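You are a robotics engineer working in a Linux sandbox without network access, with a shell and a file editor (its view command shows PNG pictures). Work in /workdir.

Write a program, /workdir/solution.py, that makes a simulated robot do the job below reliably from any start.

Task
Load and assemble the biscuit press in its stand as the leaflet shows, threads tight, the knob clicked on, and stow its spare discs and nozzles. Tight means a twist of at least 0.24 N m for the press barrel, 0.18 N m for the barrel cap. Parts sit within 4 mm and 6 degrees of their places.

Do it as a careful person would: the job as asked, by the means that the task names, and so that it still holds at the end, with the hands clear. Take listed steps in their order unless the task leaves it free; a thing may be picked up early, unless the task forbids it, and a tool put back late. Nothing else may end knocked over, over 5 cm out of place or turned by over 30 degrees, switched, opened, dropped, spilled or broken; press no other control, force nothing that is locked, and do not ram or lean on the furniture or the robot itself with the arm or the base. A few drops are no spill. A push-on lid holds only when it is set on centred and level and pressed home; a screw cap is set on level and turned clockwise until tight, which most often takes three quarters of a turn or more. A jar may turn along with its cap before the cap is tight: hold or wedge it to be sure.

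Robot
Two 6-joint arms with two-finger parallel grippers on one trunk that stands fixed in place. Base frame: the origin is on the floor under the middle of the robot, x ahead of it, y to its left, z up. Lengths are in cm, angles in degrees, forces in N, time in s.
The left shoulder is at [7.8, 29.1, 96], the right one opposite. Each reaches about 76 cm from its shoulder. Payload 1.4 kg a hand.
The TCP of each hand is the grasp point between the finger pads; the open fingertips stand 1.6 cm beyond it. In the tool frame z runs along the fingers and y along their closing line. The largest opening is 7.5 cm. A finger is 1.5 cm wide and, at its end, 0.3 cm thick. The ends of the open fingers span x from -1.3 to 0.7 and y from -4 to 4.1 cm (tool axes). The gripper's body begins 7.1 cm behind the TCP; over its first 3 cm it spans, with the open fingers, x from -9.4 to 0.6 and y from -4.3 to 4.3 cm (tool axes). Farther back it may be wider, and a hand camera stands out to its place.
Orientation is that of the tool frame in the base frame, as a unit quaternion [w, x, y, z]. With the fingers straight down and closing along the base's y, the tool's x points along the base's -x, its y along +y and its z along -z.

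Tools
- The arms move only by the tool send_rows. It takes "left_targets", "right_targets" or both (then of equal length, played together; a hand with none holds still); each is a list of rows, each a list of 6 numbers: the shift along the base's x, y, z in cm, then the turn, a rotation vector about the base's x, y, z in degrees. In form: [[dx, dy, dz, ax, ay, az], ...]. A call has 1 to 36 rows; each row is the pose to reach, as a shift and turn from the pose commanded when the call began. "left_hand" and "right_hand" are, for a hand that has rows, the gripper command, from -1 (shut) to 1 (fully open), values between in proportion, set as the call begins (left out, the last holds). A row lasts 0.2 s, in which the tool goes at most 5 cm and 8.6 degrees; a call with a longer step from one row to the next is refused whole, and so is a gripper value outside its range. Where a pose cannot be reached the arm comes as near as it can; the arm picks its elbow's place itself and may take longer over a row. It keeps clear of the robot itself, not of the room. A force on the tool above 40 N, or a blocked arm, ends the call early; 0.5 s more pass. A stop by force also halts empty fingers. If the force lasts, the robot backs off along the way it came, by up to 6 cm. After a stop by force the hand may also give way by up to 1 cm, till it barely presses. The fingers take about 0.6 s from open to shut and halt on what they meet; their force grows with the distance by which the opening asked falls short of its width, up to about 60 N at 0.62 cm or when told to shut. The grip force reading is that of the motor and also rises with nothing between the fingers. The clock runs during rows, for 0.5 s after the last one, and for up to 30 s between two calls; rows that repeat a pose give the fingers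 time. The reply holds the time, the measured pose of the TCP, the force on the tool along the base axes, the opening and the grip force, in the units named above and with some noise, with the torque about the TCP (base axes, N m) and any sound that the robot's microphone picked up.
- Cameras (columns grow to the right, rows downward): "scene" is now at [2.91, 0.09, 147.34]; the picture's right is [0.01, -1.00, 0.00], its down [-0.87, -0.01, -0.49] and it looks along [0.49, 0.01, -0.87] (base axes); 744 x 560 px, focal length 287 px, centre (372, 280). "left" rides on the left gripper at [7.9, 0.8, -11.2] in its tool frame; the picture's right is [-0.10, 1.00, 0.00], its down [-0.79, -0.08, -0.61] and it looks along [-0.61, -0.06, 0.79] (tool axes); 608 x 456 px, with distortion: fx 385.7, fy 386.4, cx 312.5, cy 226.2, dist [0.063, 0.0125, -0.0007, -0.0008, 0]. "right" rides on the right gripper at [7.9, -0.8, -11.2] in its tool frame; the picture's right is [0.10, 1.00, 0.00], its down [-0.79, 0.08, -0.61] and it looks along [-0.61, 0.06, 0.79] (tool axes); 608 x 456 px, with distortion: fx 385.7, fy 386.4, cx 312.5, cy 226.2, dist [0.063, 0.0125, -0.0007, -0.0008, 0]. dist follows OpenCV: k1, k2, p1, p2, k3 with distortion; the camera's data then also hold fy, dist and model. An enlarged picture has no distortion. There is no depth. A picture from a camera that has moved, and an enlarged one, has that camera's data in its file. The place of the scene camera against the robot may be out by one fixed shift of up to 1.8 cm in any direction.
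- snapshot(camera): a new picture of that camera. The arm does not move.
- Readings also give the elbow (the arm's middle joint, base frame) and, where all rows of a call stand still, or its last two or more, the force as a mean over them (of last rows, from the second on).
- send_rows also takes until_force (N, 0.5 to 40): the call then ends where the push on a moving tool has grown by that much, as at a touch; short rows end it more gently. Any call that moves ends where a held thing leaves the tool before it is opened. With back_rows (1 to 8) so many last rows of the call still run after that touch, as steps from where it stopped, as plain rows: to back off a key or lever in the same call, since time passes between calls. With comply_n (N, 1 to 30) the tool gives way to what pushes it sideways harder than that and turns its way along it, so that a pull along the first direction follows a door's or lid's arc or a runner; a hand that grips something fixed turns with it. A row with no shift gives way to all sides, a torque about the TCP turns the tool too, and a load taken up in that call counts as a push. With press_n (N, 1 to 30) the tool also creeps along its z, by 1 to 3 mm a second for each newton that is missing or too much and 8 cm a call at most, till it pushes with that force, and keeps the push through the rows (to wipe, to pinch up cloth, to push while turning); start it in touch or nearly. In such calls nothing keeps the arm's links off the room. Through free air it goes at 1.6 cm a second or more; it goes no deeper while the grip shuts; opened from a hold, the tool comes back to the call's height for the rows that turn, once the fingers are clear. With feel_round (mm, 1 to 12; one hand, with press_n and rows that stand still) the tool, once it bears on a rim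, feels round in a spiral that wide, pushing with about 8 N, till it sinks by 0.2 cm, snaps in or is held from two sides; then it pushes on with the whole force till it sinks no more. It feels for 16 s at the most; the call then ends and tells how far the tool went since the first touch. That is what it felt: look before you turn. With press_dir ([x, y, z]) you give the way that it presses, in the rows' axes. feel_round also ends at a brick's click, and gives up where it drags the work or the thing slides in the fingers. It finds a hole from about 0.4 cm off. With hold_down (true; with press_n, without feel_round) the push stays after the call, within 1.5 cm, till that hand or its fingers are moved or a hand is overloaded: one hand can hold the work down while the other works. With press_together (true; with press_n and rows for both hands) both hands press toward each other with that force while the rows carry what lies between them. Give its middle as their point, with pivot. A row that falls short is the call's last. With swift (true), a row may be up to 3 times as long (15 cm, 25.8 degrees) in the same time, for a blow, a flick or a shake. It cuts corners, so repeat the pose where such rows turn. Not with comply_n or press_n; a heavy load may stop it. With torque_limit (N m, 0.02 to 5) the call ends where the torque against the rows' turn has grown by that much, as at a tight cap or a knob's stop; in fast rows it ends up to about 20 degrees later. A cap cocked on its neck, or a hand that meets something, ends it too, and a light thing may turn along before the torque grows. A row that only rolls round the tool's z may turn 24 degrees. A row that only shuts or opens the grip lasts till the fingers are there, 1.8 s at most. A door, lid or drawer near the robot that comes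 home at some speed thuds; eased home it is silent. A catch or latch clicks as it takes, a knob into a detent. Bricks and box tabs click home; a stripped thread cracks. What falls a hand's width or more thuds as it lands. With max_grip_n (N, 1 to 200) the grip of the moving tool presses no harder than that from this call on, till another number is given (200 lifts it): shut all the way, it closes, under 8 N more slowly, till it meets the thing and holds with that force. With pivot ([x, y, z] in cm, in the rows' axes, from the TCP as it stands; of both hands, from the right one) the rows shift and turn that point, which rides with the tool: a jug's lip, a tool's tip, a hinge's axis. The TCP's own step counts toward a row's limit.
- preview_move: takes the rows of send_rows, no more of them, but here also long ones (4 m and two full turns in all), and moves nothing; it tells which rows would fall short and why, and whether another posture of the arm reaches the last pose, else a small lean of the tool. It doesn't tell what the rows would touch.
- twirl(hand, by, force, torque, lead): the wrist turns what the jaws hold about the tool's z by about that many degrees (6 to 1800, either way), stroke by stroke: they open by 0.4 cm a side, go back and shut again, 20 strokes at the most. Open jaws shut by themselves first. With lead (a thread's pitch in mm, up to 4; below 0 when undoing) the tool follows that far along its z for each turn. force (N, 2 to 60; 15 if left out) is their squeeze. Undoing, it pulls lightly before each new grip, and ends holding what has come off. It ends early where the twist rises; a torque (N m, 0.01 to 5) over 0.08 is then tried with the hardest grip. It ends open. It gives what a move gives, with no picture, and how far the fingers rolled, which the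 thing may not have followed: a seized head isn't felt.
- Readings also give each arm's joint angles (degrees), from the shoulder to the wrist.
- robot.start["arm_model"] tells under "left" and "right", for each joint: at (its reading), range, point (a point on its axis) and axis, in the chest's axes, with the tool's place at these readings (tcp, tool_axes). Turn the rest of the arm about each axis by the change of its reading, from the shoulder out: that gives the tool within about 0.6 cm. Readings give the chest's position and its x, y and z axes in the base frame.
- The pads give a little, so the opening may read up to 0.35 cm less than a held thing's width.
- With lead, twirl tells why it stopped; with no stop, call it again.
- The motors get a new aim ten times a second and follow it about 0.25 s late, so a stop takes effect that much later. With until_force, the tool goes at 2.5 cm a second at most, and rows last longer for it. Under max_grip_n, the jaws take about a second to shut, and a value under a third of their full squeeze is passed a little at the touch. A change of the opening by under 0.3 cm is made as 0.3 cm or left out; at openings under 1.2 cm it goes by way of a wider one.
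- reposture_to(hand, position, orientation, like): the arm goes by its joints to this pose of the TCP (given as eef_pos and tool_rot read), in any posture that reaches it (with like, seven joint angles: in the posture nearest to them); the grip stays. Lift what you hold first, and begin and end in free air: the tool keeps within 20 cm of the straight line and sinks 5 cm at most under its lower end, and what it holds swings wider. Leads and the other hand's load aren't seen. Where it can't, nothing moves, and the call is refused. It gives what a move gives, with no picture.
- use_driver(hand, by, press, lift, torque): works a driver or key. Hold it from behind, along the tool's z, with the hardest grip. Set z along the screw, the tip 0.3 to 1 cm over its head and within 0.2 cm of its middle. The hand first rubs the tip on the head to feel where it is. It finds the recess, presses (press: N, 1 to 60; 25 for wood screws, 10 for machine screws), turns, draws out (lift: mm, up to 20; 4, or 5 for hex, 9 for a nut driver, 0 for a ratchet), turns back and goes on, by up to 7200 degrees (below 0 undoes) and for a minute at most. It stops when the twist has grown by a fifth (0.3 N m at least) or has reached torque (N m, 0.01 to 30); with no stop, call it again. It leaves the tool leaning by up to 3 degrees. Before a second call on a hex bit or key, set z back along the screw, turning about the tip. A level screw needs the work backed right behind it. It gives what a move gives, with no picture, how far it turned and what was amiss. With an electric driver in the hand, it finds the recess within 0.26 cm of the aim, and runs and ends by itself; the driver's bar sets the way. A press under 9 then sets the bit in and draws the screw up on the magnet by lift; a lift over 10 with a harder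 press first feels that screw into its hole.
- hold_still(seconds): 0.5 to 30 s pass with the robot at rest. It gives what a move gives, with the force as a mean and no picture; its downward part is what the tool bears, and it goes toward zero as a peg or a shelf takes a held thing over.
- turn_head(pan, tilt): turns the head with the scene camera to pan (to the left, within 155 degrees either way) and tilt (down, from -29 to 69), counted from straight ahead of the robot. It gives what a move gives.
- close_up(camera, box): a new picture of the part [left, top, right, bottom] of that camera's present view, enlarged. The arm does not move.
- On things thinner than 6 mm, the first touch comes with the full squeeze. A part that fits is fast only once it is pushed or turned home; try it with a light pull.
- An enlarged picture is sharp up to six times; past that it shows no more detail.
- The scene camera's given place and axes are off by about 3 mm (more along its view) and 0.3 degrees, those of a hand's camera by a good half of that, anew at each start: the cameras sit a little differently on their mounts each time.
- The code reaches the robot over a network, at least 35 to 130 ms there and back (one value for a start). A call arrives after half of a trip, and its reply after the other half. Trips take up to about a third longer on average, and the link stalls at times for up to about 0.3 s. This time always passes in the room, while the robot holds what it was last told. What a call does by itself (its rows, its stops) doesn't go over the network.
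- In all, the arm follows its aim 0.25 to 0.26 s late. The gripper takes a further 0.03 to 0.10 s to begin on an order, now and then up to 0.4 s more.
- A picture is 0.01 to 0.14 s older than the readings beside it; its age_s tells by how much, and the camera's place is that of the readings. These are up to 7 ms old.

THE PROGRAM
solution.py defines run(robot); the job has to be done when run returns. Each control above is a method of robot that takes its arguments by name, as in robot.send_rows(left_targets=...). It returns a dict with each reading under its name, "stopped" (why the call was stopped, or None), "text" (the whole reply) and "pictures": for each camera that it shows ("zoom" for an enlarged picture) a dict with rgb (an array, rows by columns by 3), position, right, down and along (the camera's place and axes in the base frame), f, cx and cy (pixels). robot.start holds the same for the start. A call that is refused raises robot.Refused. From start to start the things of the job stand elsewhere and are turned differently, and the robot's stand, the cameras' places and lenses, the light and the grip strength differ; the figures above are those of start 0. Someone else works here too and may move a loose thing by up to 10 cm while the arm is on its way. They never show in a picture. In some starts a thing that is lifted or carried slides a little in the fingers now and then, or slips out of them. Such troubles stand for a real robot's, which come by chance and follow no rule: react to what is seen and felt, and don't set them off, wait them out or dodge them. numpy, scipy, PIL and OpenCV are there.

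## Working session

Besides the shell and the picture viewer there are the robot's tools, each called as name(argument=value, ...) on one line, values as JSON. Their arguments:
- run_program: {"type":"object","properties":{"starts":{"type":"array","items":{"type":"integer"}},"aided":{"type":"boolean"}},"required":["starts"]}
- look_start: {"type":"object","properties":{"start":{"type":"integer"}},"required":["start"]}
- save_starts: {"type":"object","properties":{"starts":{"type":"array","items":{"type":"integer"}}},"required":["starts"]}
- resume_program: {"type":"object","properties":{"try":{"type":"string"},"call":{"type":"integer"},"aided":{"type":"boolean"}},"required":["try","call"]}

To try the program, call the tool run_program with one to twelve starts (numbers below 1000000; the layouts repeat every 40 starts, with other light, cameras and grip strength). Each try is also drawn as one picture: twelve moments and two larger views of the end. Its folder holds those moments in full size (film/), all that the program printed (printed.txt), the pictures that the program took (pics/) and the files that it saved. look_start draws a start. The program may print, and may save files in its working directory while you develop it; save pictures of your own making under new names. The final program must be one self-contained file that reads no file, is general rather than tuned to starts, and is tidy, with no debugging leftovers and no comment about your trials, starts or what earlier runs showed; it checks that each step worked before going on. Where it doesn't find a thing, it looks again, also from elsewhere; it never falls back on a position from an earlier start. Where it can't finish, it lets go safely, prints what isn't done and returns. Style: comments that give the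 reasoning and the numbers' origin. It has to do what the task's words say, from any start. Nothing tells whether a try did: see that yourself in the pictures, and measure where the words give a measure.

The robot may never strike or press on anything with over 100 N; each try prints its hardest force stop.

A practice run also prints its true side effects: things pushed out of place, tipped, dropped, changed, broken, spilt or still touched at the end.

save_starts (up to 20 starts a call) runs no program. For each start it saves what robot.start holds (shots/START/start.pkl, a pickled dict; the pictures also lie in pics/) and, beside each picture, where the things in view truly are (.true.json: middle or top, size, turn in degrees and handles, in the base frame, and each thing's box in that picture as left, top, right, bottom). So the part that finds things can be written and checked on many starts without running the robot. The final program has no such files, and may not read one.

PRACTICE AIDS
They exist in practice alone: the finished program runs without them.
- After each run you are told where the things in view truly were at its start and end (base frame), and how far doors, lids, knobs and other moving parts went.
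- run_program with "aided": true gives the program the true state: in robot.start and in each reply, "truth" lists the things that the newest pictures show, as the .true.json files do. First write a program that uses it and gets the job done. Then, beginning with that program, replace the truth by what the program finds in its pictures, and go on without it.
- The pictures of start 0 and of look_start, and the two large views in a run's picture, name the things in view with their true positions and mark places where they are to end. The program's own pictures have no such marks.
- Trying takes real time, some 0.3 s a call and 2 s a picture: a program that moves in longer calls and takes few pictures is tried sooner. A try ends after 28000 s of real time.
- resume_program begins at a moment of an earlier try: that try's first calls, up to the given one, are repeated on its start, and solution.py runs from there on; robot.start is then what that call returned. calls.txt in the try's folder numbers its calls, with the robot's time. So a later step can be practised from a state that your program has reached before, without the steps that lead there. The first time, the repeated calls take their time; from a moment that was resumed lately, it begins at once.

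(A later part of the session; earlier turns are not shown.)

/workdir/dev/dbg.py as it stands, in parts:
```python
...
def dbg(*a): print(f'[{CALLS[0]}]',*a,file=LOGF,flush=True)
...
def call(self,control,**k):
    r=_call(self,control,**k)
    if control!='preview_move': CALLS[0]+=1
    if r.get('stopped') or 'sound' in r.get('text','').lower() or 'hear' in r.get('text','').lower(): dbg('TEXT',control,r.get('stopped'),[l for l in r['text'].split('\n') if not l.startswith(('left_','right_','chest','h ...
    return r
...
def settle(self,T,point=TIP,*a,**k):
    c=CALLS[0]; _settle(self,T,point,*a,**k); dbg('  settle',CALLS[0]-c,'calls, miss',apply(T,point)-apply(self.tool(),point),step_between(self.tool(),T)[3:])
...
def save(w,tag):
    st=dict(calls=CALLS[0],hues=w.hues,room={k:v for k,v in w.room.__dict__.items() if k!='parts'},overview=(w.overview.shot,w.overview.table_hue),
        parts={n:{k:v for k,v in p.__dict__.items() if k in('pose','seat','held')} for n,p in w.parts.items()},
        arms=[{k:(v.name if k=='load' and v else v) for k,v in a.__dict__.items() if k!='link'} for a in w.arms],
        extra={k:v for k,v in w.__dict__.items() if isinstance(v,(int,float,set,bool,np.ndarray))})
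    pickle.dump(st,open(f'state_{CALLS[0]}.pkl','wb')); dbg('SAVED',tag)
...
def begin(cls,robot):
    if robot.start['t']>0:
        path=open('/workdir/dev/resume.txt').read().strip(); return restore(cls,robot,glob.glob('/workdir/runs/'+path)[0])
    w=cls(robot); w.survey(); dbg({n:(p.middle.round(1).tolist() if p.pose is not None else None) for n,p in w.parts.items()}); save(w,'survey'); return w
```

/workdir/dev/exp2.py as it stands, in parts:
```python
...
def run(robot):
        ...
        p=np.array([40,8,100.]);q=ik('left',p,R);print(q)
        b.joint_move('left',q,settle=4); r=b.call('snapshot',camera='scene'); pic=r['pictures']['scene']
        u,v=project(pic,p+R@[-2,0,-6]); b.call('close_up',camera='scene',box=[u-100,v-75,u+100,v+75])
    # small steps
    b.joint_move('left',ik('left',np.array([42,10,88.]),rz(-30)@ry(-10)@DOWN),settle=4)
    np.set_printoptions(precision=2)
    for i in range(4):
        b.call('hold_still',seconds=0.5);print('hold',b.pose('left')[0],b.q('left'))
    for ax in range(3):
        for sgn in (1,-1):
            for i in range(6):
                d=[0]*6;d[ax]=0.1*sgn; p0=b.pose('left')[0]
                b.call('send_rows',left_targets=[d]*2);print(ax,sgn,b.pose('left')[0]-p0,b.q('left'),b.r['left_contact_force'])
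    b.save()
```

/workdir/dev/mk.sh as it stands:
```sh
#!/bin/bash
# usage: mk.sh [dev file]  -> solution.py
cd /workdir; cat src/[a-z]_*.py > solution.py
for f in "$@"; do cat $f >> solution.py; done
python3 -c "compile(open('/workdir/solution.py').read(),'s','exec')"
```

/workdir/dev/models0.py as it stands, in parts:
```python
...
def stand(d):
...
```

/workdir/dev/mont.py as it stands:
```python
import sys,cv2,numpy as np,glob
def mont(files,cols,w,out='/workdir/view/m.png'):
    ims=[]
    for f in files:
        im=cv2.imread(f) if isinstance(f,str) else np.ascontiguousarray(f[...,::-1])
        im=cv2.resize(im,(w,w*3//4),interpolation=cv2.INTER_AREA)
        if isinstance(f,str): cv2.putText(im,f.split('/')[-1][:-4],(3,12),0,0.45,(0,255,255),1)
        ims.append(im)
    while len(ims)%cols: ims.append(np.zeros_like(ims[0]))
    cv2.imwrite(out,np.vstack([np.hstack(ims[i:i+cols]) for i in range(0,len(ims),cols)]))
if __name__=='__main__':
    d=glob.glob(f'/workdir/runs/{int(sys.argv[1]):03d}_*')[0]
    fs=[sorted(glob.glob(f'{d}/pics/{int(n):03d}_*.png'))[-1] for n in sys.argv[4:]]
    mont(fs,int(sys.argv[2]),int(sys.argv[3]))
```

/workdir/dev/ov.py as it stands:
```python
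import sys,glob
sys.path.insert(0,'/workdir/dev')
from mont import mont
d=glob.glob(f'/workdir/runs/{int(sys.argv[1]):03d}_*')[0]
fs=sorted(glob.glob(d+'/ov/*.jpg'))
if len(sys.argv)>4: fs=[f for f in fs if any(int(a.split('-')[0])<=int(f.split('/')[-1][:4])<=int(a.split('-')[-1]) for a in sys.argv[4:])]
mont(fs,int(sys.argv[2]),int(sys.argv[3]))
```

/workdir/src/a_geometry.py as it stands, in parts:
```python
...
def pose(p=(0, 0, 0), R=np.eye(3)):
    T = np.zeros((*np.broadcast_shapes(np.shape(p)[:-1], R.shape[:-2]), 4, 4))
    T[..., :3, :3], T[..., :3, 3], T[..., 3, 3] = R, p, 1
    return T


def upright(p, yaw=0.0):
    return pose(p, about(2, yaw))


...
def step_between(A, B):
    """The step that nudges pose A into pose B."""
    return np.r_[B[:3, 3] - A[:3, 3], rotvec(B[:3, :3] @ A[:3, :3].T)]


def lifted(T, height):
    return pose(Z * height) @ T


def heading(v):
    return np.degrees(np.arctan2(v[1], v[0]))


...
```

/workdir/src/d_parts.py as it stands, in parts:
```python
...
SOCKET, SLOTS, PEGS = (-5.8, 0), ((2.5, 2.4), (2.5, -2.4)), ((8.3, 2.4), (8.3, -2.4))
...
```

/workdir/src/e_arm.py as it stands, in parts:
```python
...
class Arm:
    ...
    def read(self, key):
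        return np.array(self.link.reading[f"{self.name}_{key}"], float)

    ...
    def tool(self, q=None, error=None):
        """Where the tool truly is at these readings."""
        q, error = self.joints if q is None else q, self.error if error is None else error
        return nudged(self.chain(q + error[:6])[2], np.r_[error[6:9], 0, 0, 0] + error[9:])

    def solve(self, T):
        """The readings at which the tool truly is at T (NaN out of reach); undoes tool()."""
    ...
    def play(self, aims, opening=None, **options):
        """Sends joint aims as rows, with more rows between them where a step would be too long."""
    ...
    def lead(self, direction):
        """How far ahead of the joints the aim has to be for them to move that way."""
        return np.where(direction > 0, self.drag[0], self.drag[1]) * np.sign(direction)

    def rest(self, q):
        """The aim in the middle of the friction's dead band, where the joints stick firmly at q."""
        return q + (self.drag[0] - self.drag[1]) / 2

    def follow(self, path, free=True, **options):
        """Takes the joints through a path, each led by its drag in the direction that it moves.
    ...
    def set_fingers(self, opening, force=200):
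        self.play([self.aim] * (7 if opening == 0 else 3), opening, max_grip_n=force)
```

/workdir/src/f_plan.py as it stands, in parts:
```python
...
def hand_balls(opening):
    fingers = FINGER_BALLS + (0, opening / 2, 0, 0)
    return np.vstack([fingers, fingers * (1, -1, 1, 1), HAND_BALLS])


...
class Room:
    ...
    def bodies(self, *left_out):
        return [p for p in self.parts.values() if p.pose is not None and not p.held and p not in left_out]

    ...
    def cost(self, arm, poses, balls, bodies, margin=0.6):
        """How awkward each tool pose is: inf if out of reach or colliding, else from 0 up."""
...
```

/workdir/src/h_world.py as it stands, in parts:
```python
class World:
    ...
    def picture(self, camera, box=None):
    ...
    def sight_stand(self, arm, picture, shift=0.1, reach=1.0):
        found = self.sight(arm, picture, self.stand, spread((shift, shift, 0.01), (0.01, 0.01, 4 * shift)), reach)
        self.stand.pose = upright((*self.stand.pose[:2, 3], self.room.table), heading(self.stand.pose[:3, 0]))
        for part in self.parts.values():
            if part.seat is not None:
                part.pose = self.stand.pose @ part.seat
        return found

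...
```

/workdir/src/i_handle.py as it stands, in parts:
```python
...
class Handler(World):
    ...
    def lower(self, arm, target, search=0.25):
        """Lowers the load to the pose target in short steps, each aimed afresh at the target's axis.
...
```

resume_program(try="014_start9", call=83, aided=true)

```text
start 9: the program ran to its end; ended at 291 s after 78 calls; force stops 0; side effects: press barrel is still touched; picture: runs/015_start9/film.png
truly, at the start (base frame, cm): press stand middle [44.6, -1.9, 74.9], turned -80.0 degrees; six-sided end ring middle [29.5, 21.8, 73.8], turned 70.0 degrees; pattern disc middle [42.0, -18.1, 75.4], turned -87.0 degrees; pattern disc middle [44.4, -25.3, 76.4], turned -87.0 degrees; pattern disc middle [40.1, -25.5, 76.4], turned -87.0 degrees; chilled dough roll middle [29.1, 10.0, 75.9], turned 93.0 degrees; plunger middle [47.8, 24.3, 77.6], turned 13.0 degrees; piping nozzle middle [30.6, -7.6, 74.9], turned -70.0 degrees; piping nozzle middle [25.8, -15.2, 74.9], turned 140.0 degrees; press barrel middle [40.6, 19.6, 75.3], turned 91.0 degrees; barrel cap middle [31.3, 34.1, 73.7], turned 106.0 degrees; plunger knob middle [33.6, 0.5, 74.4], turned -49.0 degrees; saucer middle [29.1, 10.0, 73.6], turned 93.0 degrees; drying block middle [42.2, -21.9, 74.4], turned -87.0 degrees; pineapple biscuit middle [33.2, 48.6, 74.5], turned 170.0 degrees; pineapple biscuit middle [27.3, 48.6, 74.5], turned -70.0 degrees
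truly, at the end (base frame, cm): press stand middle [44.6, -1.9, 74.9], turned -80.0 degrees; six-sided end ring middle [43.6, 3.8, 76.1], turned -20.0 degrees; pattern disc middle [43.7, 3.7, 75.9], turned 57.0 degrees; pattern disc middle [44.4, -25.3, 76.4], turned -87.0 degrees; pattern disc middle [40.1, -25.5, 76.4], turned -87.0 degrees; chilled dough roll middle [29.1, 10.0, 75.9], turned 93.0 degrees; plunger middle [47.8, 24.3, 77.6], turned 13.0 degrees; piping nozzle middle [30.6, -7.6, 74.9], turned -70.0 degrees; piping nozzle middle [25.8, -15.2, 74.9], turned 140.0 degrees; press barrel middle [43.7, 3.8, 81.7], turned 131.0 degrees; barrel cap middle [31.3, 34.1, 73.7], turned 106.0 degrees; plunger knob middle [33.6, 0.5, 74.4], turned -49.0 degrees; saucer middle [29.1, 10.0, 73.6], turned 93.0 degrees; leaflet middle [63.8, -1.4, 86.3], turned -89.0 degrees; drying block middle [42.2, -21.9, 74.4], turned -87.0 degrees
```

```bash
cd /workdir && cat runs/015_start9/dbg.txt | cut -c1-170 | tail -n +5; python3 dev/ov.py 15 3 500 91-200
```

```text
[89]   fingers 6.4 -> 6.42 0.0
[91]   sight barrel True sc 0.73 seen 44 cam [ 0.08  0.12  0.49 -0.21 -0.07  0.  ] body [-0.36 -0.24 -0.08  0.89  0.01 -0.67]
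[93]   sight barrel True sc 0.22 seen 52 cam [-0.    0.   -0.05 -0.04 -0.03  0.  ] body [ 0.02 -0.07  0.01  2.46  0.16  3.26]
[95]   settle 2 calls, miss [ 0.03  0.   -0.02] [ 0.24 -0.21 -0.18]
[97]   sight barrel True sc 0.38 seen 30 cam [-0.06 -0.11 -0.02  0.01  0.04 -0.02] body [ 0.07  0.17  0.01 -0.06 -0.03  0.6 ]
[104]   settle 7 calls, miss [0.25 0.   0.06] [-0.04 -0.57 -0.03]
[105]   fingers 0 -> 4.44 24.0
[108]   sight_load barrel True sc 0.58 seen 30 cam [ 0. -0. -0. -0. -0.  0.] body [-0.08 -0.15  0.36 -1.66  0.27  0.15]
[111]   settle 3 calls, miss [ 0.1  -0.06  0.02] [ 0.09 -0.21 -0.08]
[117]   fingers 5.9 -> 5.93 0.0
[118] staged 51.22949028015137
[118] SAVED staged
[118] barrel left 0.0 tilt 0.00011459665254114654 0.2s
[119]   fingers 6.4 -> 6.44 0.1
[121]   sight barrel True sc 0.47 seen 52 cam [-0.01  0.   -0.02 -0.05  0.    0.  ] body [ 0.11  0.28  0.    0.03  0.   -0.62]
[123]   settle 2 calls, miss [-0.05  0.05 -0.1 ] [ 0.57 -0.48 -0.13]
[125]   sight barrel True sc 0.49 seen 55 cam [ 0.01 -0.01  0.14 -0.11  0.12  0.01] body [ 0.04  0.06 -0.01  0.12 -0.14 -0.1 ]
[132]   settle 7 calls, miss [ 0.09 -0.08 -0.06] [ 0.2  -0.33 -0.13]
[133]   fingers 0 -> 4.44 22.8
[134] err [-0.4   0.49  0.21  2.02  0.65 -0.2   1.6  -0.52  0.86 -0.01 -0.02  0.1  -0.13  0.09  0.  ]
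[136]   sight stand True sc 0.79 seen 124 cam [-0.18 -0.15 -0.02 -0.01 -0.81 -0.01] body [ 0.    0.06 -0.   -0.    0.   -0.04]
[136]   sight ring True sc 0.47 seen 22 cam [ 0.02 -0.02 -0.   -0.02 -0.   -0.01] body [-0.03  0.04  0.    0.04 -0.   -0.03]
[136]   sight_load barrel True sc 0.25 seen 55 cam [-0.  0. -0.  0.  0.  0.] body [ 0.   -0.08  0.07 -0.   -0.73 -0.02]
[142]   settle 6 calls, miss [-0.    0.01  0.09] [-0.02 -0.12  0.22]
[143]   sight stand True sc 0.77 seen 114 cam [-0.09 -0.01 -0.1   0.21 -0.33  0.01] body [-0.03 -0.06  0.   -0.    0.   -0.01]
[143]   sight ring True sc 0.51 seen 24 cam [ 0.02 -0.02 -0.   -0.01 -0.   -0.01] body [-0.04  0.05  0.    0.01 -0.01 -0.03]
[143]   sight_load barrel True sc 0.46 seen 54 cam [-0. -0. -0. -0.  0.  0.] body [ 0.01  0.    0.09  0.4  -0.62 -0.  ]
[148]   settle 5 calls, miss [-0.02 -0.03  0.01] [-0.45  0.69  0.21]
[148] SAVED aimed barrel
[149]    line miss [-0.09  0.12 -0.09  0.21  0.22  0.2 ] F [ 1.   0.6 -0.8] M [0.02 0.   0.  ]
[150]    line miss [ 0.04  0.06 -0.1   0.06 -0.04 -0.1 ] F [ 1.3 -1.5  2.8] M [ 0.05 -0.07  0.07]
[151]    line miss [ 0.05  0.11 -0.32  0.29 -0.05  0.29] F [ 3.3 -2.1  3.8] M [ 0.04 -0.1   0.  ]
[152]    line miss [ 0.14  0.16 -0.39  0.23 -0.14  0.09] F [-4.4  1.2  0.9] M [ 0.   -0.06 -0.02]
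[153]    line miss [ 0.09  0.18 -0.31  0.28 -0.05  0.19] F [ 3.7 -1.9  3.3] M [ 0.07 -0.05 -0.05]
[154]    line miss [ 0.09  0.07 -0.38  0.29 -0.05  0.09] F [ 4.6 -2.2  4.4] M [ 0.06 -0.08 -0.01]
[155]    line miss [ 0.14  0.08 -0.27  0.33 -0.18 -0.01] F [-1.6 -0.1  3.4] M [ 0.04 -0.08 -0.03]
[156]    line miss [ 0.02  0.1  -0.35  0.47  0.08 -0.01] F [-0.4 -0.8  1. ] M [ 0.09 -0.04 -0.02]
[157]    line miss [ 0.1  -0.03 -0.38  0.31 -0.19 -0.31] F [-2.6  0.2 -0.3] M [-0.04 -0.01  0.02]
[158]    line miss [ 0.17  0.02 -0.38  0.18 -0.45 -0.01] F [-1.8  1.2  0.1] M [0.02 0.02 0.06]
[159]    line miss [ 0.07  0.24 -0.33  0.24 -0.13  0.09] F [ 1.4 -2.   1. ] M [ 0.   -0.03  0.03]
[160]    line miss [-0.04  0.08 -0.35  0.51  0.16 -0.3 ] F [ 1.5 -1.   1.8] M [-0.02 -0.01  0.05]
[161]    line miss [ 0.27 -0.06 -0.34  0.17 -0.23 -0.11] F [-4.1  2.5 -1.5] M [-0.03 -0.04  0.  ]
[161] lower False
[161] SAVED lowered barrel
```

View /workdir/view/m.png

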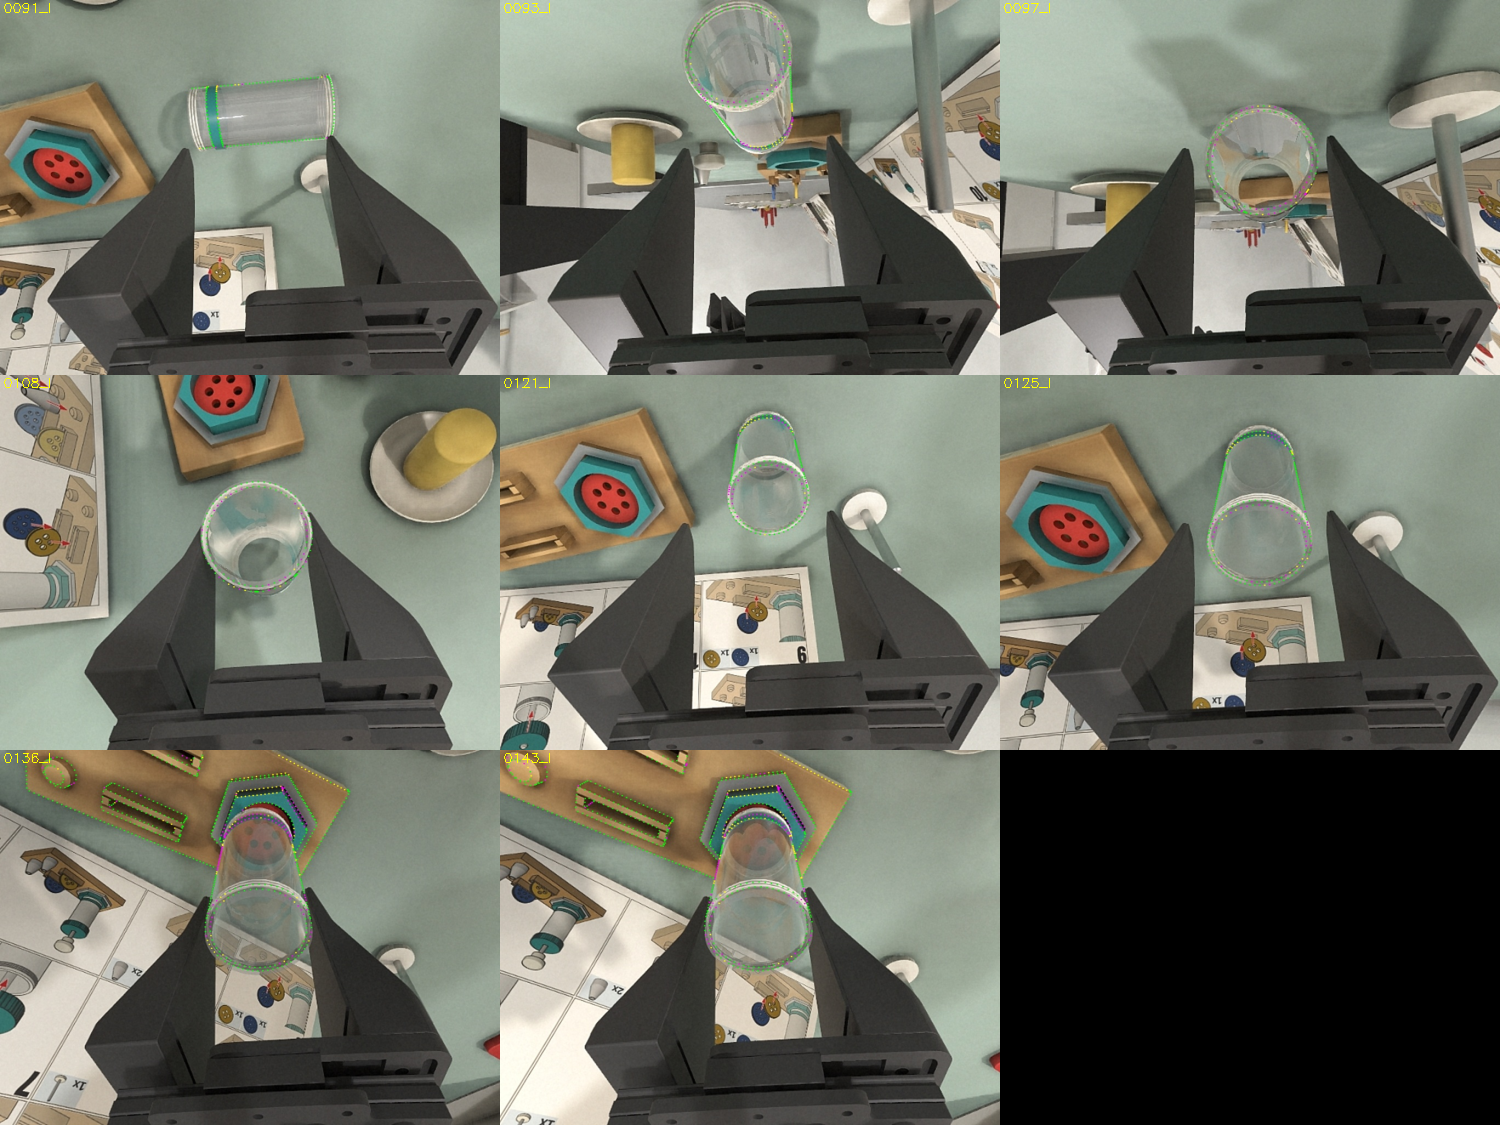

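```bash
cd /workdir && cat > dev/exp7.py <<'E'
def tr(r,names=('barrel','ring','stand')):
    return ' '.join(f"{t['name'][-6:]}{t['centre']}y{t['yaw']}t{t['tilt']}" for t in r.get('truth',[]) if any(n in t['name'] for n in names) and 'cap' not in t['name'])
def show(w,arm,tag):
    r=w.link.call('snapshot',camera=arm.name); dbg(tag,'tool',arm.tool()[:3,3],f'{heading(arm.tool()[:3,0]):.1f}','op',arm.opening,'F',arm.read('contact_force'),'M',arm.read('moment'),tr(r))
def run(robot):
    w=begin(Handler,robot); P=w.parts; arm=w.arms[0]
    try:
        w.lower(arm,lifted(w.target,0.6),0); show(w,arm,'down'); save(w,'down')
        for k in range(4):
            r=w.link.call('twirl',hand='left',by=200,force=20,torque=0.35,lead=3); dbg([l for l in r['text'].split('\n') if not l.startswith(('left_','right_','chest','head'))]); show(w,arm,'twirl')
    except Exception: dbg(traceback.format_exc())
E
dev/mk.sh dev/dbg.py dev/exp7.py;  echo '015_*/state_148.pkl' > dev/resume.txt
```

```text
(no output)
```

resume_program(try="015_start9", call=148, aided=true)

```text
start 9: the program ran to its end; ended at 524 s after 14 calls; force stops 0; side effects: none; picture: runs/016_start9/film.png
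truly, at the start (base frame, cm): press stand middle [44.6, -1.9, 74.9], turned -80.0 degrees; six-sided end ring middle [29.5, 21.8, 73.8], turned 70.0 degrees; pattern disc middle [42.0, -18.1, 75.4], turned -87.0 degrees; pattern disc middle [44.4, -25.3, 76.4], turned -87.0 degrees; pattern disc middle [40.1, -25.5, 76.4], turned -87.0 degrees; chilled dough roll middle [29.1, 10.0, 75.9], turned 93.0 degrees; plunger middle [47.8, 24.3, 77.6], turned 13.0 degrees; piping nozzle middle [30.6, -7.6, 74.9], turned -70.0 degrees; piping nozzle middle [25.8, -15.2, 74.9], turned 140.0 degrees; press barrel middle [40.6, 19.6, 75.3], turned 91.0 degrees; barrel cap middle [31.3, 34.1, 73.7], turned 106.0 degrees; plunger knob middle [33.6, 0.5, 74.4], turned -49.0 degrees; saucer middle [29.1, 10.0, 73.6], turned 93.0 degrees; drying block middle [42.2, -21.9, 74.4], turned -87.0 degrees; pineapple biscuit middle [33.2, 48.6, 74.5], turned 170.0 degrees; pineapple biscuit middle [27.3, 48.6, 74.5], turned -70.0 degrees
truly, at the end (base frame, cm): press stand middle [44.9, -2.4, 74.9], turned -81.0 degrees; six-sided end ring middle [44.0, 3.2, 76.0], turned -21.0 degrees; pattern disc middle [44.1, 3.1, 75.8], turned 57.0 degrees; pattern disc middle [44.4, -25.3, 76.4], turned -87.0 degrees; pattern disc middle [40.1, -25.5, 76.4], turned -87.0 degrees; chilled dough roll middle [29.1, 10.0, 75.9], turned 93.0 degrees; plunger middle [47.8, 24.3, 77.6], turned 13.0 degrees; piping nozzle middle [30.6, -7.6, 74.9], turned -70.0 degrees; piping nozzle middle [25.8, -15.2, 74.9], turned 140.0 degrees; press barrel middle [44.0, 3.2, 81.4], turned 133.0 degrees; barrel cap middle [31.3, 34.1, 73.7], turned 106.0 degrees; plunger knob middle [33.6, 0.5, 74.4], turned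 -49.0 degrees; leaflet middle [63.8, -1.4, 86.3], turned -89.0 degrees; saucer middle [29.1, 10.0, 73.6], turned 93.0 degrees; drying block middle [42.2, -21.9, 74.4], turned -87.0 degrees
```

```bash
cd /workdir && cat runs/016_start9/dbg.txt | cut -c1-600
```

```text
[154] down tool [44.59  3.42 86.52] -139.9 op 4.44 F [ 4.2 -2.5  3.9] M [ 0.05 -0.09  0.  ]  stand[44.6, -1.9, 74.9]y-80.0t0 d ring[43.6, 3.8, 76.1]y-20.0t1 barrel[43.7, 3.8, 81.6]y131.0t1
[154] SAVED down
[155] ['t: 321.2', 'fingers rolled: 200.0', 'strokes: 3']
[156] twirl tool [44.69  2.86 81.73] 56.5 op 7.5 F [ 1.6 -2.4  0.3] M [0.06 0.07 0.07]  stand[44.6, -1.9, 74.9]y-80.0t0 d ring[43.5, 3.8, 76.0]y-20.0t0 barrel[43.5, 3.8, 81.5]y-61.0t0
[157] ['t: 388.3', 'fingers rolled: 50.0', 'strokes: 3']
[158] twirl tool [45.81  2.72 81.93] 25.3 op 7.45 F [0.4 0.  1.8] M [0.06 0.04 0.03]  stand[44.7, -2.1, 74.9]y-80.0t0 d ring[43.7, 3.6, 76.0]y-20.0t0 barrel[43.7, 3.6, 81.5]y-108.0t0
[159] ['t: 463.9', 'fingers rolled: 79.0', 'strokes: 3']
[160] twirl tool [45.77  3.24 82.6 ] 25.7 op 7.5 F [ 1.8 -2.5  0. ] M [0.07 0.05 0.05]  stand[44.8, -2.4, 74.9]y-81.0t0 d ring[43.9, 3.3, 76.0]y-21.0t0 barrel[43.9, 3.3, 81.4]y-171.0t0
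[161] ['t: 524.4', 'fingers rolled: 67.0', 'strokes: 2']
[162] twirl tool [46.08  3.4  83.25] 31.9 op 7.5 F [ 2.6 -1.2 -0.3] M [0.1  0.06 0.01]  stand[44.9, -2.4, 74.9]y-81.0t0 d ring[44.0, 3.2, 76.0]y-21.0t0 barrel[44.0, 3.2, 81.4]y133.0t0
```

```bash
cd /workdir && cat > dev/exp7.py <<'E'
def tr(r,names=('barrel','ring','stand')):
    return ' '.join(f"{t['name'][-4:]}{t['centre']}y{t['yaw']:.0f}t{t['tilt']}" for t in r.get('truth',[]) if any(n in t['name'] for n in names) and 'cap' not in t['name'])
def show(w,arm,tag):
    r=w.link.call('snapshot',camera=arm.name); dbg(tag,'tool',arm.tool()[:3,3],f'{heading(arm.tool()[:3,0]):.1f}','op',arm.opening,tr(r))
def turn(w,arm,centre,by,T0):
    A=np.linspace(0,by,int(abs(by)/6)+2)[1:]
    Ts=np.array([pose(centre)@upright((0,0,0),-a)@pose(-centre)@T0 for a in A]); path=arm.solve(Ts)
    r=arm.follow(path,free=False)
    return Ts[-1],path[-1]
def run(robot):
    w=begin(Handler,robot); P=w.parts; arm=w.arms[0]; b=P['barrel']
    try:
        centre=w.target[:3,3]; T0=arm.tool(); dbg(arm.joints)
        az=np.arange(-180,181,10); Ts=np.array([pose(centre)@upright((0,0,0),-a)@pose(-centre)@T0 for a in az])
        c=w.room.cost(arm,Ts,hand_balls(5.4),w.room.bodies(b)); dbg(list(zip(az,c.round(1).tolist())).__repr__().replace('np.int64',''))
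        ok=az[c<1.0]; lo,hi=ok.min(),ok.max(); at=0; total=0
        def T(a): return pose(centre-Z*0.2*total/360)@upright((0,0,0),-a)@pose(-centre)@T0
        for stroke in range(7):
            while at+30<=hi:
                at+=30; total+=30
                path=arm.solve(np.array([T(a) for a in np.linspace(at-30,at,6)[1:]]))
                aims=[]; q0=arm.joints; way=np.sign(path[-1]-path[-2]); prev=q0
                for q in path: aims.append(q+arm.lead(np.sign(q-prev))); prev=q
                arm.play(aims+[aims[-1]]*3)
                dbg(total,'lag',(path[-1]-arm.joints),'miss',step_between(arm.tool(),T(at))[:3],'F',arm.read('contact_force'),'M',arm.read('moment'))
            arm.play([arm.rest(arm.joints)]); arm.set_fingers(5.4,25); show(w,arm,'open'); save(w,'stroke')
            if stroke==6: break
            pic=w.picture(arm.name); w.sight_stand(arm,pic); new=(w.stand.pose@pose((*SOCKET,3.0)))[:3,3]; T0=pose(new-centre)@T0; centre=new
            arm.follow(arm.solve(np.array([T(a) for a in np.linspace(at,lo,12)[1:]]))); at=lo
            arm.settle(T(at)); arm.set_fingers(0,25)
    except Exception: dbg(traceback.format_exc())
E
dev/mk.sh dev/dbg.py dev/exp7.py;  echo '016_*/state_154.pkl' > dev/resume.txt
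```

```text
(no output)
```

resume_program(try="016_start9", call=154, aided=true)

```text
start 9: the program ran to its end; ended at 303 s after 13 calls; force stops 0; side effects: none; picture: runs/017_start9/film.png
truly, at the start (base frame, cm): press stand middle [44.6, -1.9, 74.9], turned -80.0 degrees; six-sided end ring middle [29.5, 21.8, 73.8], turned 70.0 degrees; pattern disc middle [42.0, -18.1, 75.4], turned -87.0 degrees; pattern disc middle [44.4, -25.3, 76.4], turned -87.0 degrees; pattern disc middle [40.1, -25.5, 76.4], turned -87.0 degrees; chilled dough roll middle [29.1, 10.0, 75.9], turned 93.0 degrees; plunger middle [47.8, 24.3, 77.6], turned 13.0 degrees; piping nozzle middle [30.6, -7.6, 74.9], turned -70.0 degrees; piping nozzle middle [25.8, -15.2, 74.9], turned 140.0 degrees; press barrel middle [40.6, 19.6, 75.3], turned 91.0 degrees; barrel cap middle [31.3, 34.1, 73.7], turned 106.0 degrees; plunger knob middle [33.6, 0.5, 74.4], turned -49.0 degrees; saucer middle [29.1, 10.0, 73.6], turned 93.0 degrees; drying block middle [42.2, -21.9, 74.4], turned -87.0 degrees; pineapple biscuit middle [33.2, 48.6, 74.5], turned 170.0 degrees; pineapple biscuit middle [27.3, 48.6, 74.5], turned -70.0 degrees
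truly, at the end (base frame, cm): press stand middle [44.6, -1.9, 74.9], turned -80.0 degrees; six-sided end ring middle [44.2, 3.5, 77.4], turned -20.0 degrees; pattern disc middle [44.1, 3.5, 77.2], turned 59.0 degrees; pattern disc middle [44.4, -25.3, 76.4], turned -87.0 degrees; pattern disc middle [40.1, -25.5, 76.4], turned -87.0 degrees; chilled dough roll middle [29.1, 10.0, 75.9], turned 93.0 degrees; piping nozzle middle [30.6, -7.6, 74.9], turned -70.0 degrees; piping nozzle middle [25.8, -15.2, 74.9], turned 140.0 degrees; press barrel middle [47.1, 2.4, 82.0], turned -50.0 degrees; plunger knob middle [33.6, 0.5, 74.4], turned -49.0 degrees; leaflet middle [63.8, -1.4, 86.3], turned -89.0 degrees; saucer middle [29.1, 10.0, 73.6], turned 93.0 degrees; drying block middle [42.2, -21.9, 74.4], turned -87.0 degrees
```

```bash
cd /workdir && cat runs/017_start9/dbg.txt | grep -v 'SAVED\|fingers\|settle' | cut -c1-400 | tr -s ' '
```

```text
[154] [29.3 49.5 61.7 67.7 87. 69.2]
[154] [((-180), 0.0), ((-170), 0.3), ((-160), inf), ((-150), inf), ((-140), inf), ((-130), inf), ((-120), inf), ((-110), inf), ((-100), inf), ((-90), inf), ((-80), inf), ((-70), inf), ((-60), inf), ((-50), inf), ((-40), 0.3), ((-30), 0.0), ((-20), 0.0), ((-10), 0.0), ((0), 0.0), ((10), 0.0), ((20), 0.0), ((30), 0.1), ((40), 0.2), ((50), 0.4), ((60), 0.6), ((70), 0.7), ((80), 0.7), ((90), 0.5), ((1
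[155] 30 lag [-0.08 0.02 -0.19 -0.42 -0.06 -0.29] miss [ 0.24 -0.07 0.02] F [-5.9 2.8 -1. ] M [-0.09 -0.03 0.06]
[156] 60 lag [-0.03 -0.76 1.37 -1.27 -0.19 -0.43] miss [ 0.09 -0.06 -0.02] F [-4.6 2.3 -1.6] M [-0.11 0. 0.07]
[157] 90 lag [-0.12 0.64 -0.88 0.82 -0.24 -0.21] miss [-0.06 0.09 -0.11] F [ 5.6 -4. 1.4] M [0. 0.08 0.07]
[158] 120 lag [-0.04 0.36 -0.22 0.58 -0.1 -0.32] miss [-0.14 0.13 -0.15] F [ 2.5 -2.8 0. ] M [-0.05 0.07 0.03]
[159] 150 lag [-0.06 0.24 -0.1 0.58 -0.03 -0.34] miss [-0.13 0.18 -0.12] F [ 3.3 -3.5 1.1] M [-0.07 0.05 0.09]
[160] 180 lag [ 0.17 -0.01 0.24 0.32 0.32 -0.42] miss [-0.19 0.11 -0.07] F [ 3.8 -3.8 0.9] M [0.08 0.01 0.07]
[163] open tool [44.68 3.56 86.45] 40.7 op 5.43 tand[44.6, -1.9, 74.9]y-80t0 ring[43.5, 3.8, 76.0]y-23t0 rrel[43.5, 3.8, 81.5]y-49t0
[164] sight stand True sc 0.65 seen 152 cam [ 0.02 -0.04 -0.07 0.08 0.18 -0.04] body [ 0.01 0.01 0. -0. -0. 0.04]
[167] Traceback (most recent call last):
 File "solution.py", line 1459, in run
 ~~~~~~~~~~^^^^^^^
 ~~~~~~~^^^^^^^^^^^^^^^^^^^^^
 self.line(T)
 ~~~~~~~~~^^^
 File "solution.py", line 1396, in line
 r=_line(self,T,*a,**k)
 File "solution.py", line 789, in line
 raise Failure(f"the {self.name} arm cannot reach that far")
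<run_path>.Failure: the left arm cannot reach that far
```

```bash
cd /workdir && sed -i "s/ok=az\[c<1.0\]; lo,hi=ok.min(),ok.max();/lo,hi=-30,150;/; s/; dbg(list(zip.*$//; s/for stroke in range(7)/for stroke in range(5)/; s/stroke==6/stroke==4/" dev/exp7.py && dev/mk.sh dev/dbg.py dev/exp7.py
```

```text
(no output)
```

resume_program(try="016_start9", call=154, aided=true)

```text
start 9: the program ran to its end; ended at 402 s after 63 calls; force stops 0; side effects: none; picture: runs/018_start9/film.png
truly, at the start (base frame, cm): press stand middle [44.6, -1.9, 74.9], turned -80.0 degrees; six-sided end ring middle [29.5, 21.8, 73.8], turned 70.0 degrees; pattern disc middle [42.0, -18.1, 75.4], turned -87.0 degrees; pattern disc middle [44.4, -25.3, 76.4], turned -87.0 degrees; pattern disc middle [40.1, -25.5, 76.4], turned -87.0 degrees; chilled dough roll middle [29.1, 10.0, 75.9], turned 93.0 degrees; plunger middle [47.8, 24.3, 77.6], turned 13.0 degrees; piping nozzle middle [30.6, -7.6, 74.9], turned -70.0 degrees; piping nozzle middle [25.8, -15.2, 74.9], turned 140.0 degrees; press barrel middle [40.6, 19.6, 75.3], turned 91.0 degrees; barrel cap middle [31.3, 34.1, 73.7], turned 106.0 degrees; plunger knob middle [33.6, 0.5, 74.4], turned -49.0 degrees; saucer middle [29.1, 10.0, 73.6], turned 93.0 degrees; drying block middle [42.2, -21.9, 74.4], turned -87.0 degrees; pineapple biscuit middle [33.2, 48.6, 74.5], turned 170.0 degrees; pineapple biscuit middle [27.3, 48.6, 74.5], turned -70.0 degrees
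truly, at the end (base frame, cm): press stand middle [44.6, -1.9, 74.9], turned -80.0 degrees; six-sided end ring middle [43.5, 3.8, 76.0], turned -22.0 degrees; pattern disc middle [43.6, 3.7, 75.8], turned 54.0 degrees; pattern disc middle [44.4, -25.3, 76.4], turned -87.0 degrees; pattern disc middle [40.1, -25.5, 76.4], turned -87.0 degrees; chilled dough roll middle [29.1, 10.0, 75.9], turned 93.0 degrees; piping nozzle middle [30.6, -7.6, 74.9], turned -70.0 degrees; piping nozzle middle [25.8, -15.2, 74.9], turned 140.0 degrees; press barrel middle [43.5, 3.8, 81.1], turned -12.0 degrees; plunger knob middle [33.6, 0.5, 74.4], turned -49.0 degrees; saucer middle [29.1, 10.0, 73.6], turned 93.0 degrees; leaflet middle [63.8, -1.4, 86.3], turned -89.0 degrees; drying block middle [42.2, -21.9, 74.4], turned -87.0 degrees
```

```bash
cd /workdir && cat runs/018_start9/dbg.txt | grep -v 'SAVED\|fingers\|settle' | cut -c1-400 | tr -s ' ' | tail -n +7
```

```text
[162] open tool [44.53 3.51 86.44] 70.4 op 5.43 tand[44.6, -1.9, 74.9]y-80t0 ring[43.5, 3.8, 76.0]y-23t0 rrel[43.5, 3.8, 81.5]y-19t0
[163] sight stand True sc 0.70 seen 100 cam [ 0.1 0.06 -0.05 -0.04 0.32 0.09] body [-0.02 -0.02 0. 0. -0. -0.1 ]
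[170] 180 lag [-0.17 0.19 -0.43 -0.23 0.04 -0.24] miss [ 0.3 -0. 0.02] F [-5.1 3. -0.5] M [-0.1 0. 0.09]
[171] 210 lag [-0.06 -0.03 -0.04 -0.58 0.1 -0.34] miss [ 0.26 -0.05 -0.01] F [-6.2 2.6 -0.6] M [-0.13 0.02 0.12]
[172] 240 lag [ 0.01 0.04 -0.02 -0.49 0.1 -0.57] miss [ 0.2 -0.05 -0.07] F [-6.4 3.6 0.3] M [-0.11 -0.01 0.08]
[173] 270 lag [-0.07 0.66 -1.05 0.58 -0.22 -0.53] miss [ 0.08 -0.02 -0.08] F [ 6.6 -4.8 1. ] M [-0.05 0.08 0.07]
[174] 300 lag [ 0.03 0.87 -1.4 0.89 -0.14 -0.32] miss [ 0.06 -0.11 -0.08] F [ 4.4 -4.2 1.1] M [-0.01 0.14 0.07]
[175] 330 lag [-0.07 0.43 -0.55 0.51 -0.25 -0.53] miss [ 0.01 -0.01 -0.1 ] F [ 3.9 -2.7 0.8] M [-0.01 0.08 0.11]
[178] open tool [44.33 3.68 86.34] 70.7 op 5.43 tand[44.6, -1.9, 74.9]y-80t0 ring[43.5, 3.8, 76.0]y-22t0 rrel[43.5, 3.8, 81.4]y163t0
[179] sight stand True sc 0.65 seen 103 cam [ 0.03 0.01 -0.01 -0.02 0.05 0. ] body [-0.02 -0.01 -0. 0. -0. 0.01]
[183] 360 lag [-0.11 0.43 -1.02 0.18 -0.02 -0.39] miss [ 0.33 -0.08 0.09] F [-4.1 1.5 0. ] M [-0.13 0.04 0.07]
[184] 390 lag [ 0.1 0.08 -0.35 -0.41 0.14 -0.18] miss [ 0.24 -0.17 0.03] F [-4.4 2.9 0.3] M [-0.09 0.04 0.09]
[185] 420 lag [ 0.06 0.1 -0.24 -0.47 0.05 -0.31] miss [ 0.22 -0.15 -0.04] F [-6.6 4.3 -0.3] M [-0.06 0.02 0.05]
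[186] 450 lag [-0.12 0.54 -0.79 0.42 -0.37 -0.47] miss [ 0.06 -0.02 -0.1 ] F [ 5.2 -4.1 1.7] M [-0.02 0.1 0.08]
[187] 480 lag [-0.11 0.21 -0.16 0.09 -0.4 -0.46] miss [ 0.01 -0.01 -0.11] F [ 5.1 -3.3 0.9] M [-0.02 0.1 0.05]
[188] 510 lag [-0.01 0.21 0.02 0.14 -0.2 -0.26] miss [-0.09 0.02 -0.17] F [ 4.3 -3.6 1.7] M [0. 0.13 0.09]
[191] open tool [44.43 3.62 86.28] 70.6 op 5.43 tand[44.6, -1.9, 74.9]y-80t0 ring[43.5, 3.8, 76.0]y-22t0 rrel[43.5, 3.8, 81.3]y-16t0
[192] sight stand True sc 0.67 seen 102 cam [ 0.02 0.01 -0.01 0.02 0.07 -0.01] body [ 0.01 -0.03 0. -0. -0. 0.02]
[196] 540 lag [-0.07 0.08 -0.19 -0.37 -0.1 -0.14] miss [ 0.21 -0.08 0.01] F [-5.2 2.2 -0.2] M [-0.01 0.03 0.08]
[197] 570 lag [-0.07 0.61 -1.2 0.35 -0.15 -0.43] miss [ 0.24 -0.11 0.02] F [-4.7 2.8 0.1] M [-0.12 -0.01 0.07]
[198] 600 lag [-0.01 -0.98 1.83 -1.52 -0.14 -0.27] miss [ 0.04 -0.04 -0.04] F [-1.7 1.2 -0.5] M [-0.08 0.03 0.09]
[199] 630 lag [ 0.12 -0.13 0.55 -0.42 0.05 -0.23] miss [-0.06 -0.04 -0.13] F [ 6. -4.3 0.2] M [-0.02 0.1 0.11]
[200] 660 lag [ 0.03 0.06 0.25 -0.14 -0.07 -0.31] miss [-0.05 0.01 -0.15] F [ 4.1 -4. 0.4] M [-0.08 0.11 0.08]
[201] 690 lag [ 0.13 0.18 -0.1 0.02 0.13 -0.32] miss [-0.01 -0.07 -0.08] F [ 3. -3.4 1. ] M [-0.01 0.16 0.07]
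[204] open tool [44.42 3.73 86.16] 70.8 op 5.43 tand[44.6, -1.9, 74.9]y-80t0 ring[43.5, 3.8, 76.0]y-22t0 rrel[43.5, 3.8, 81.2]y167t0
[205] sight stand True sc 0.64 seen 106 cam [ 0. -0.03 -0.01 -0.02 0.04 -0.02] body [ 0.03 0.08 -0. 0. -0. 0.06]
[209] 720 lag [-0.1 0.32 -0.37 -0.05 -0.06 -0.55] miss [ 0.13 0.01 -0.09] F [-4.2 2.2 1. ] M [-0.13 0. 0.03]
[210] 750 lag [-0.09 -0.1 0.22 -0.48 -0. -0.44] miss [ 0.14 0.03 -0.04] F [-6.7 3.9 1. ] M [-0.08 0.03 0.08]
[211] 780 lag [-0.12 -0.36 0.9 -1.02 0.11 -0.56] miss [ 0.19 0.08 -0.14] F [-5.1 3.3 -0.4] M [-0.09 0. 0.03]
[212] 810 lag [-0.2 0.67 -0.45 0.46 -0.21 -0.52] miss [-0.02 0.18 -0.31] F [ 5.7 -5.4 2.2] M [-0.09 0.09 0.05]
[213] 840 lag [-0.09 0.01 0.55 -0.31 0.07 -0.51] miss [-0. 0.16 -0.23] F [ 4.4 -3.5 0. ] M [-0.04 0.14 0.03]
[214] 870 lag [-0.09 0.18 0.32 -0.21 0.17 -0.52] miss [ 0.03 0.15 -0.25] F [ 4.2 -3.7 0. ] M [-0.04 0.12 0.06]
[217] open tool [44.4 3.6 86.23] 70.7 op 5.41 tand[44.6, -1.9, 74.9]y-80t0 ring[43.5, 3.8, 76.0]y-22t0 rrel[43.5, 3.8, 81.1]y-12t0
```

```bash
cd /workdir && python3 - <<'E'
s=open('dev/exp7.py').read()
s=s.replace("lo,hi=-30,150; at=0; total=0","lo,hi=-180,0; at=0; total=0; centre=(w.stand.pose@pose((*SOCKET,3.0)))[:3,3]; T0=pose(np.r_[centre[:2]-T0[:2,3],-0.1])@T0").replace("while at+30<=hi:","while at+20<=hi:").replace("at+=30; total+=30","at+=20; total+=20").replace("np.linspace(at-30,at,6)","np.linspace(at-20,at,5)").replace("range(5)","range(3)").replace("stroke==4","stroke==2")
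s=s.replace("'M',arm.read('moment'))\n","'M',arm.read('moment'))\n                if (path[-1]-arm.joints)[5]<-5: break\n")
open('dev/exp7.py','w').write(s)
E
dev/mk.sh dev/dbg.py dev/exp7.py;  echo '018_*/state_217.pkl' > dev/resume.txt
```

```text
(no output)
```

resume_program(try="018_start9", call=217, aided=true)

```text
start 9: the program ran to its end; ended at 467 s after 35 calls; force stops 0; side effects: none; picture: runs/019_start9/film.png
truly, at the start (base frame, cm): press stand middle [44.6, -1.9, 74.9], turned -80.0 degrees; six-sided end ring middle [29.5, 21.8, 73.8], turned 70.0 degrees; pattern disc middle [42.0, -18.1, 75.4], turned -87.0 degrees; pattern disc middle [44.4, -25.3, 76.4], turned -87.0 degrees; pattern disc middle [40.1, -25.5, 76.4], turned -87.0 degrees; chilled dough roll middle [29.1, 10.0, 75.9], turned 93.0 degrees; plunger middle [47.8, 24.3, 77.6], turned 13.0 degrees; piping nozzle middle [30.6, -7.6, 74.9], turned -70.0 degrees; piping nozzle middle [25.8, -15.2, 74.9], turned 140.0 degrees; press barrel middle [40.6, 19.6, 75.3], turned 91.0 degrees; barrel cap middle [31.3, 34.1, 73.7], turned 106.0 degrees; plunger knob middle [33.6, 0.5, 74.4], turned -49.0 degrees; saucer middle [29.1, 10.0, 73.6], turned 93.0 degrees; drying block middle [42.2, -21.9, 74.4], turned -87.0 degrees; pineapple biscuit middle [33.2, 48.6, 74.5], turned 170.0 degrees; pineapple biscuit middle [27.3, 48.6, 74.5], turned -70.0 degrees
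truly, at the end (base frame, cm): press stand middle [37.6, 5.0, 74.9], turned 164.0 degrees; six-sided end ring middle [43.2, 3.4, 76.0], turned -139.0 degrees; pattern disc middle [43.1, 3.4, 75.8], turned -63.0 degrees; pattern disc middle [44.4, -25.3, 76.4], turned -87.0 degrees; pattern disc middle [40.1, -25.5, 76.4], turned -87.0 degrees; chilled dough roll middle [28.0, 15.5, 75.9], turned 115.0 degrees; piping nozzle middle [29.0, -7.4, 74.9], turned -48.0 degrees; piping nozzle middle [25.8, -15.2, 74.9], turned 140.0 degrees; press barrel middle [43.2, 3.4, 81.0], turned 1.0 degrees; plunger knob middle [32.6, 13.2, 74.4], turned 12.0 degrees; leaflet middle [63.8, -1.4, 86.3], turned -89.0 degrees; saucer middle [27.7, 16.4, 73.6], turned 116.0 degrees; drying block middle [42.2, -21.9, 74.4], turned -87.0 degrees
```

```bash
cd /workdir && cat runs/019_start9/dbg.txt | grep -v 'SAVED\|fingers\|settle' | cut -c1-400 | tr -s ' '
```

```text
[217] [ 41.3 47.6 65.4 64.7 90.9 -68.2]
[220] open tool [44.37 3.63 86.19] 70.7 op 5.41 tand[44.6, -1.9, 74.9]y-80t0 ring[43.5, 3.8, 76.0]y-22t0 rrel[43.5, 3.8, 81.1]y-12t0
[221] sight stand True sc 0.69 seen 103 cam [ 0. 0. -0.01 -0.02 0.04 -0. ] body [ 0.03 0.01 -0. 0. -0. 0.01]
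[226] 20 lag [-0.09 -0.03 0.08 -0.45 0. -0.3 ] miss [ 0.16 0. -0.02] F [-3.5 1.8 0.5] M [-0.1 0.01 0.07]
[227] 40 lag [-0.07 0.36 -0.86 0.17 0.24 -0.38] miss [ 0.29 -0.01 0.06] F [-4.7 2.5 0.5] M [-0.1 -0.01 0.03]
[228] 60 lag [-0.09 0.19 -0.41 -0.25 0.2 -0.3 ] miss [ 0.28 -0. -0.02] F [-4.6 2.2 0. ] M [-0.13 0.01 0.12]
[229] 80 lag [-0.12 0.15 -0.38 -0.21 0.05 -0.52] miss [0.26 0.01 0.01] F [-6.9 3.6 0.2] M [-0.11 -0.01 0.1 ]
[230] 100 lag [-0.03 0.74 -1.26 0.35 0.14 -0.33] miss [ 0.25 -0.06 -0.08] F [-6.4 2.9 0.4] M [-0.1 0. 0.07]
[231] 120 lag [-0.1 0.55 -0.5 0.3 0.03 -0.49] miss [ 0.07 0.1 -0.21] F [ 4. -3.4 0.1] M [-0.04 0.15 0.06]
[232] 140 lag [-0.09 -0.08 0.69 -0.5 0.07 -0.58] miss [ 0.03 0.14 -0.23] F [ 4. -3.4 1.2] M [-0.06 0.1 0.07]
[233] 160 lag [ 0.01 0.05 0.42 -0.32 0.22 -0.48] miss [ 0.02 0.09 -0.2 ] F [ 4.3 -2.9 1.7] M [-0.05 0.12 0.07]
[234] 180 lag [-0.06 0.05 0.45 -0.42 0.14 -0.35] miss [ 0.03 0.1 -0.22] F [ 3.4 -3.9 0.7] M [0.01 0.16 0.06]
[237] open tool [44.52 3.5 86.21] 71.1 op 5.38 tand[44.6, -1.9, 74.9]y-80t0 ring[43.5, 3.8, 76.0]y-22t0 rrel[43.5, 3.8, 81.0]y169t0
[238] sight stand True sc 0.72 seen 100 cam [ 0. 0.01 -0.05 0.08 0.06 0.01] body [ 0.04 -0.07 0. -0. -0. -0.08]
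[241] 200 lag [-0.25 0.23 -0.39 -0.23 -0.24 -0.27] miss [ 0.28 -0.01 0.01] F [-5.9 2.5 -0.1] M [-0.06 -0.03 0.06]
[242] 220 lag [-0.02 -0.07 0.03 -0.48 0.1 -0.65] miss [ 0.17 -0.02 0.01] F [-4.4 3.7 0.7] M [-0.09 -0.01 0.09]
[243] 240 lag [ 0.36 0.58 -0.87 0.23 -0.14 -1.87] miss [-0.05 -0.22 -0.09] F [-4.8 3. -0.3] M [-0.07 0.02 0.28]
[244] 260 lag [ 0.32 0.37 -0.11 1.11 -0.68 -2. ] miss [-0.64 0.03 -0.13] F [-5.4 3.7 0.3] M [-0.13 -0.09 0.29]
[245] 280 lag [ 0.21 0.08 0.36 1.09 -0.29 -1.91] miss [-0.59 0.28 -0.1 ] F [-5.6 3.3 0.7] M [-0.1 -0.06 0.31]
[246] 300 lag [ 0.14 0.49 -0.08 1.24 0.1 -2.47] miss [-0.37 0.41 -0.24] F [ 5.4 -5.3 1.4] M [-0.12 0.11 0.42]
[247] 320 lag [ 0.04 0.24 0.46 0.52 0.25 -2.67] miss [-0.15 0.4 -0.31] F [ 5.4 -4.9 1.4] M [-0.06 0.16 0.43]
[248] 340 lag [-0.06 0.15 0.44 -0.03 0.3 -2.76] miss [ 0.13 0.25 -0.26] F [ 4.6 -4.5 1.3] M [-0.06 0.13 0.38]
[249] 360 lag [-0.03 0.23 0.33 -0.47 0.42 -2.54] miss [ 0.27 0.05 -0.29] F [ 2.2 -3.1 0.4] M [0.02 0.21 0.4 ]
[252] open tool [44.22 3.47 86.18] 73.3 op 5.41 tand[37.6, 5.0, 74.9]y164t0 ring[43.2, 3.4, 76.0]y-139t0 rrel[43.2, 3.4, 81.0]y1t0
```

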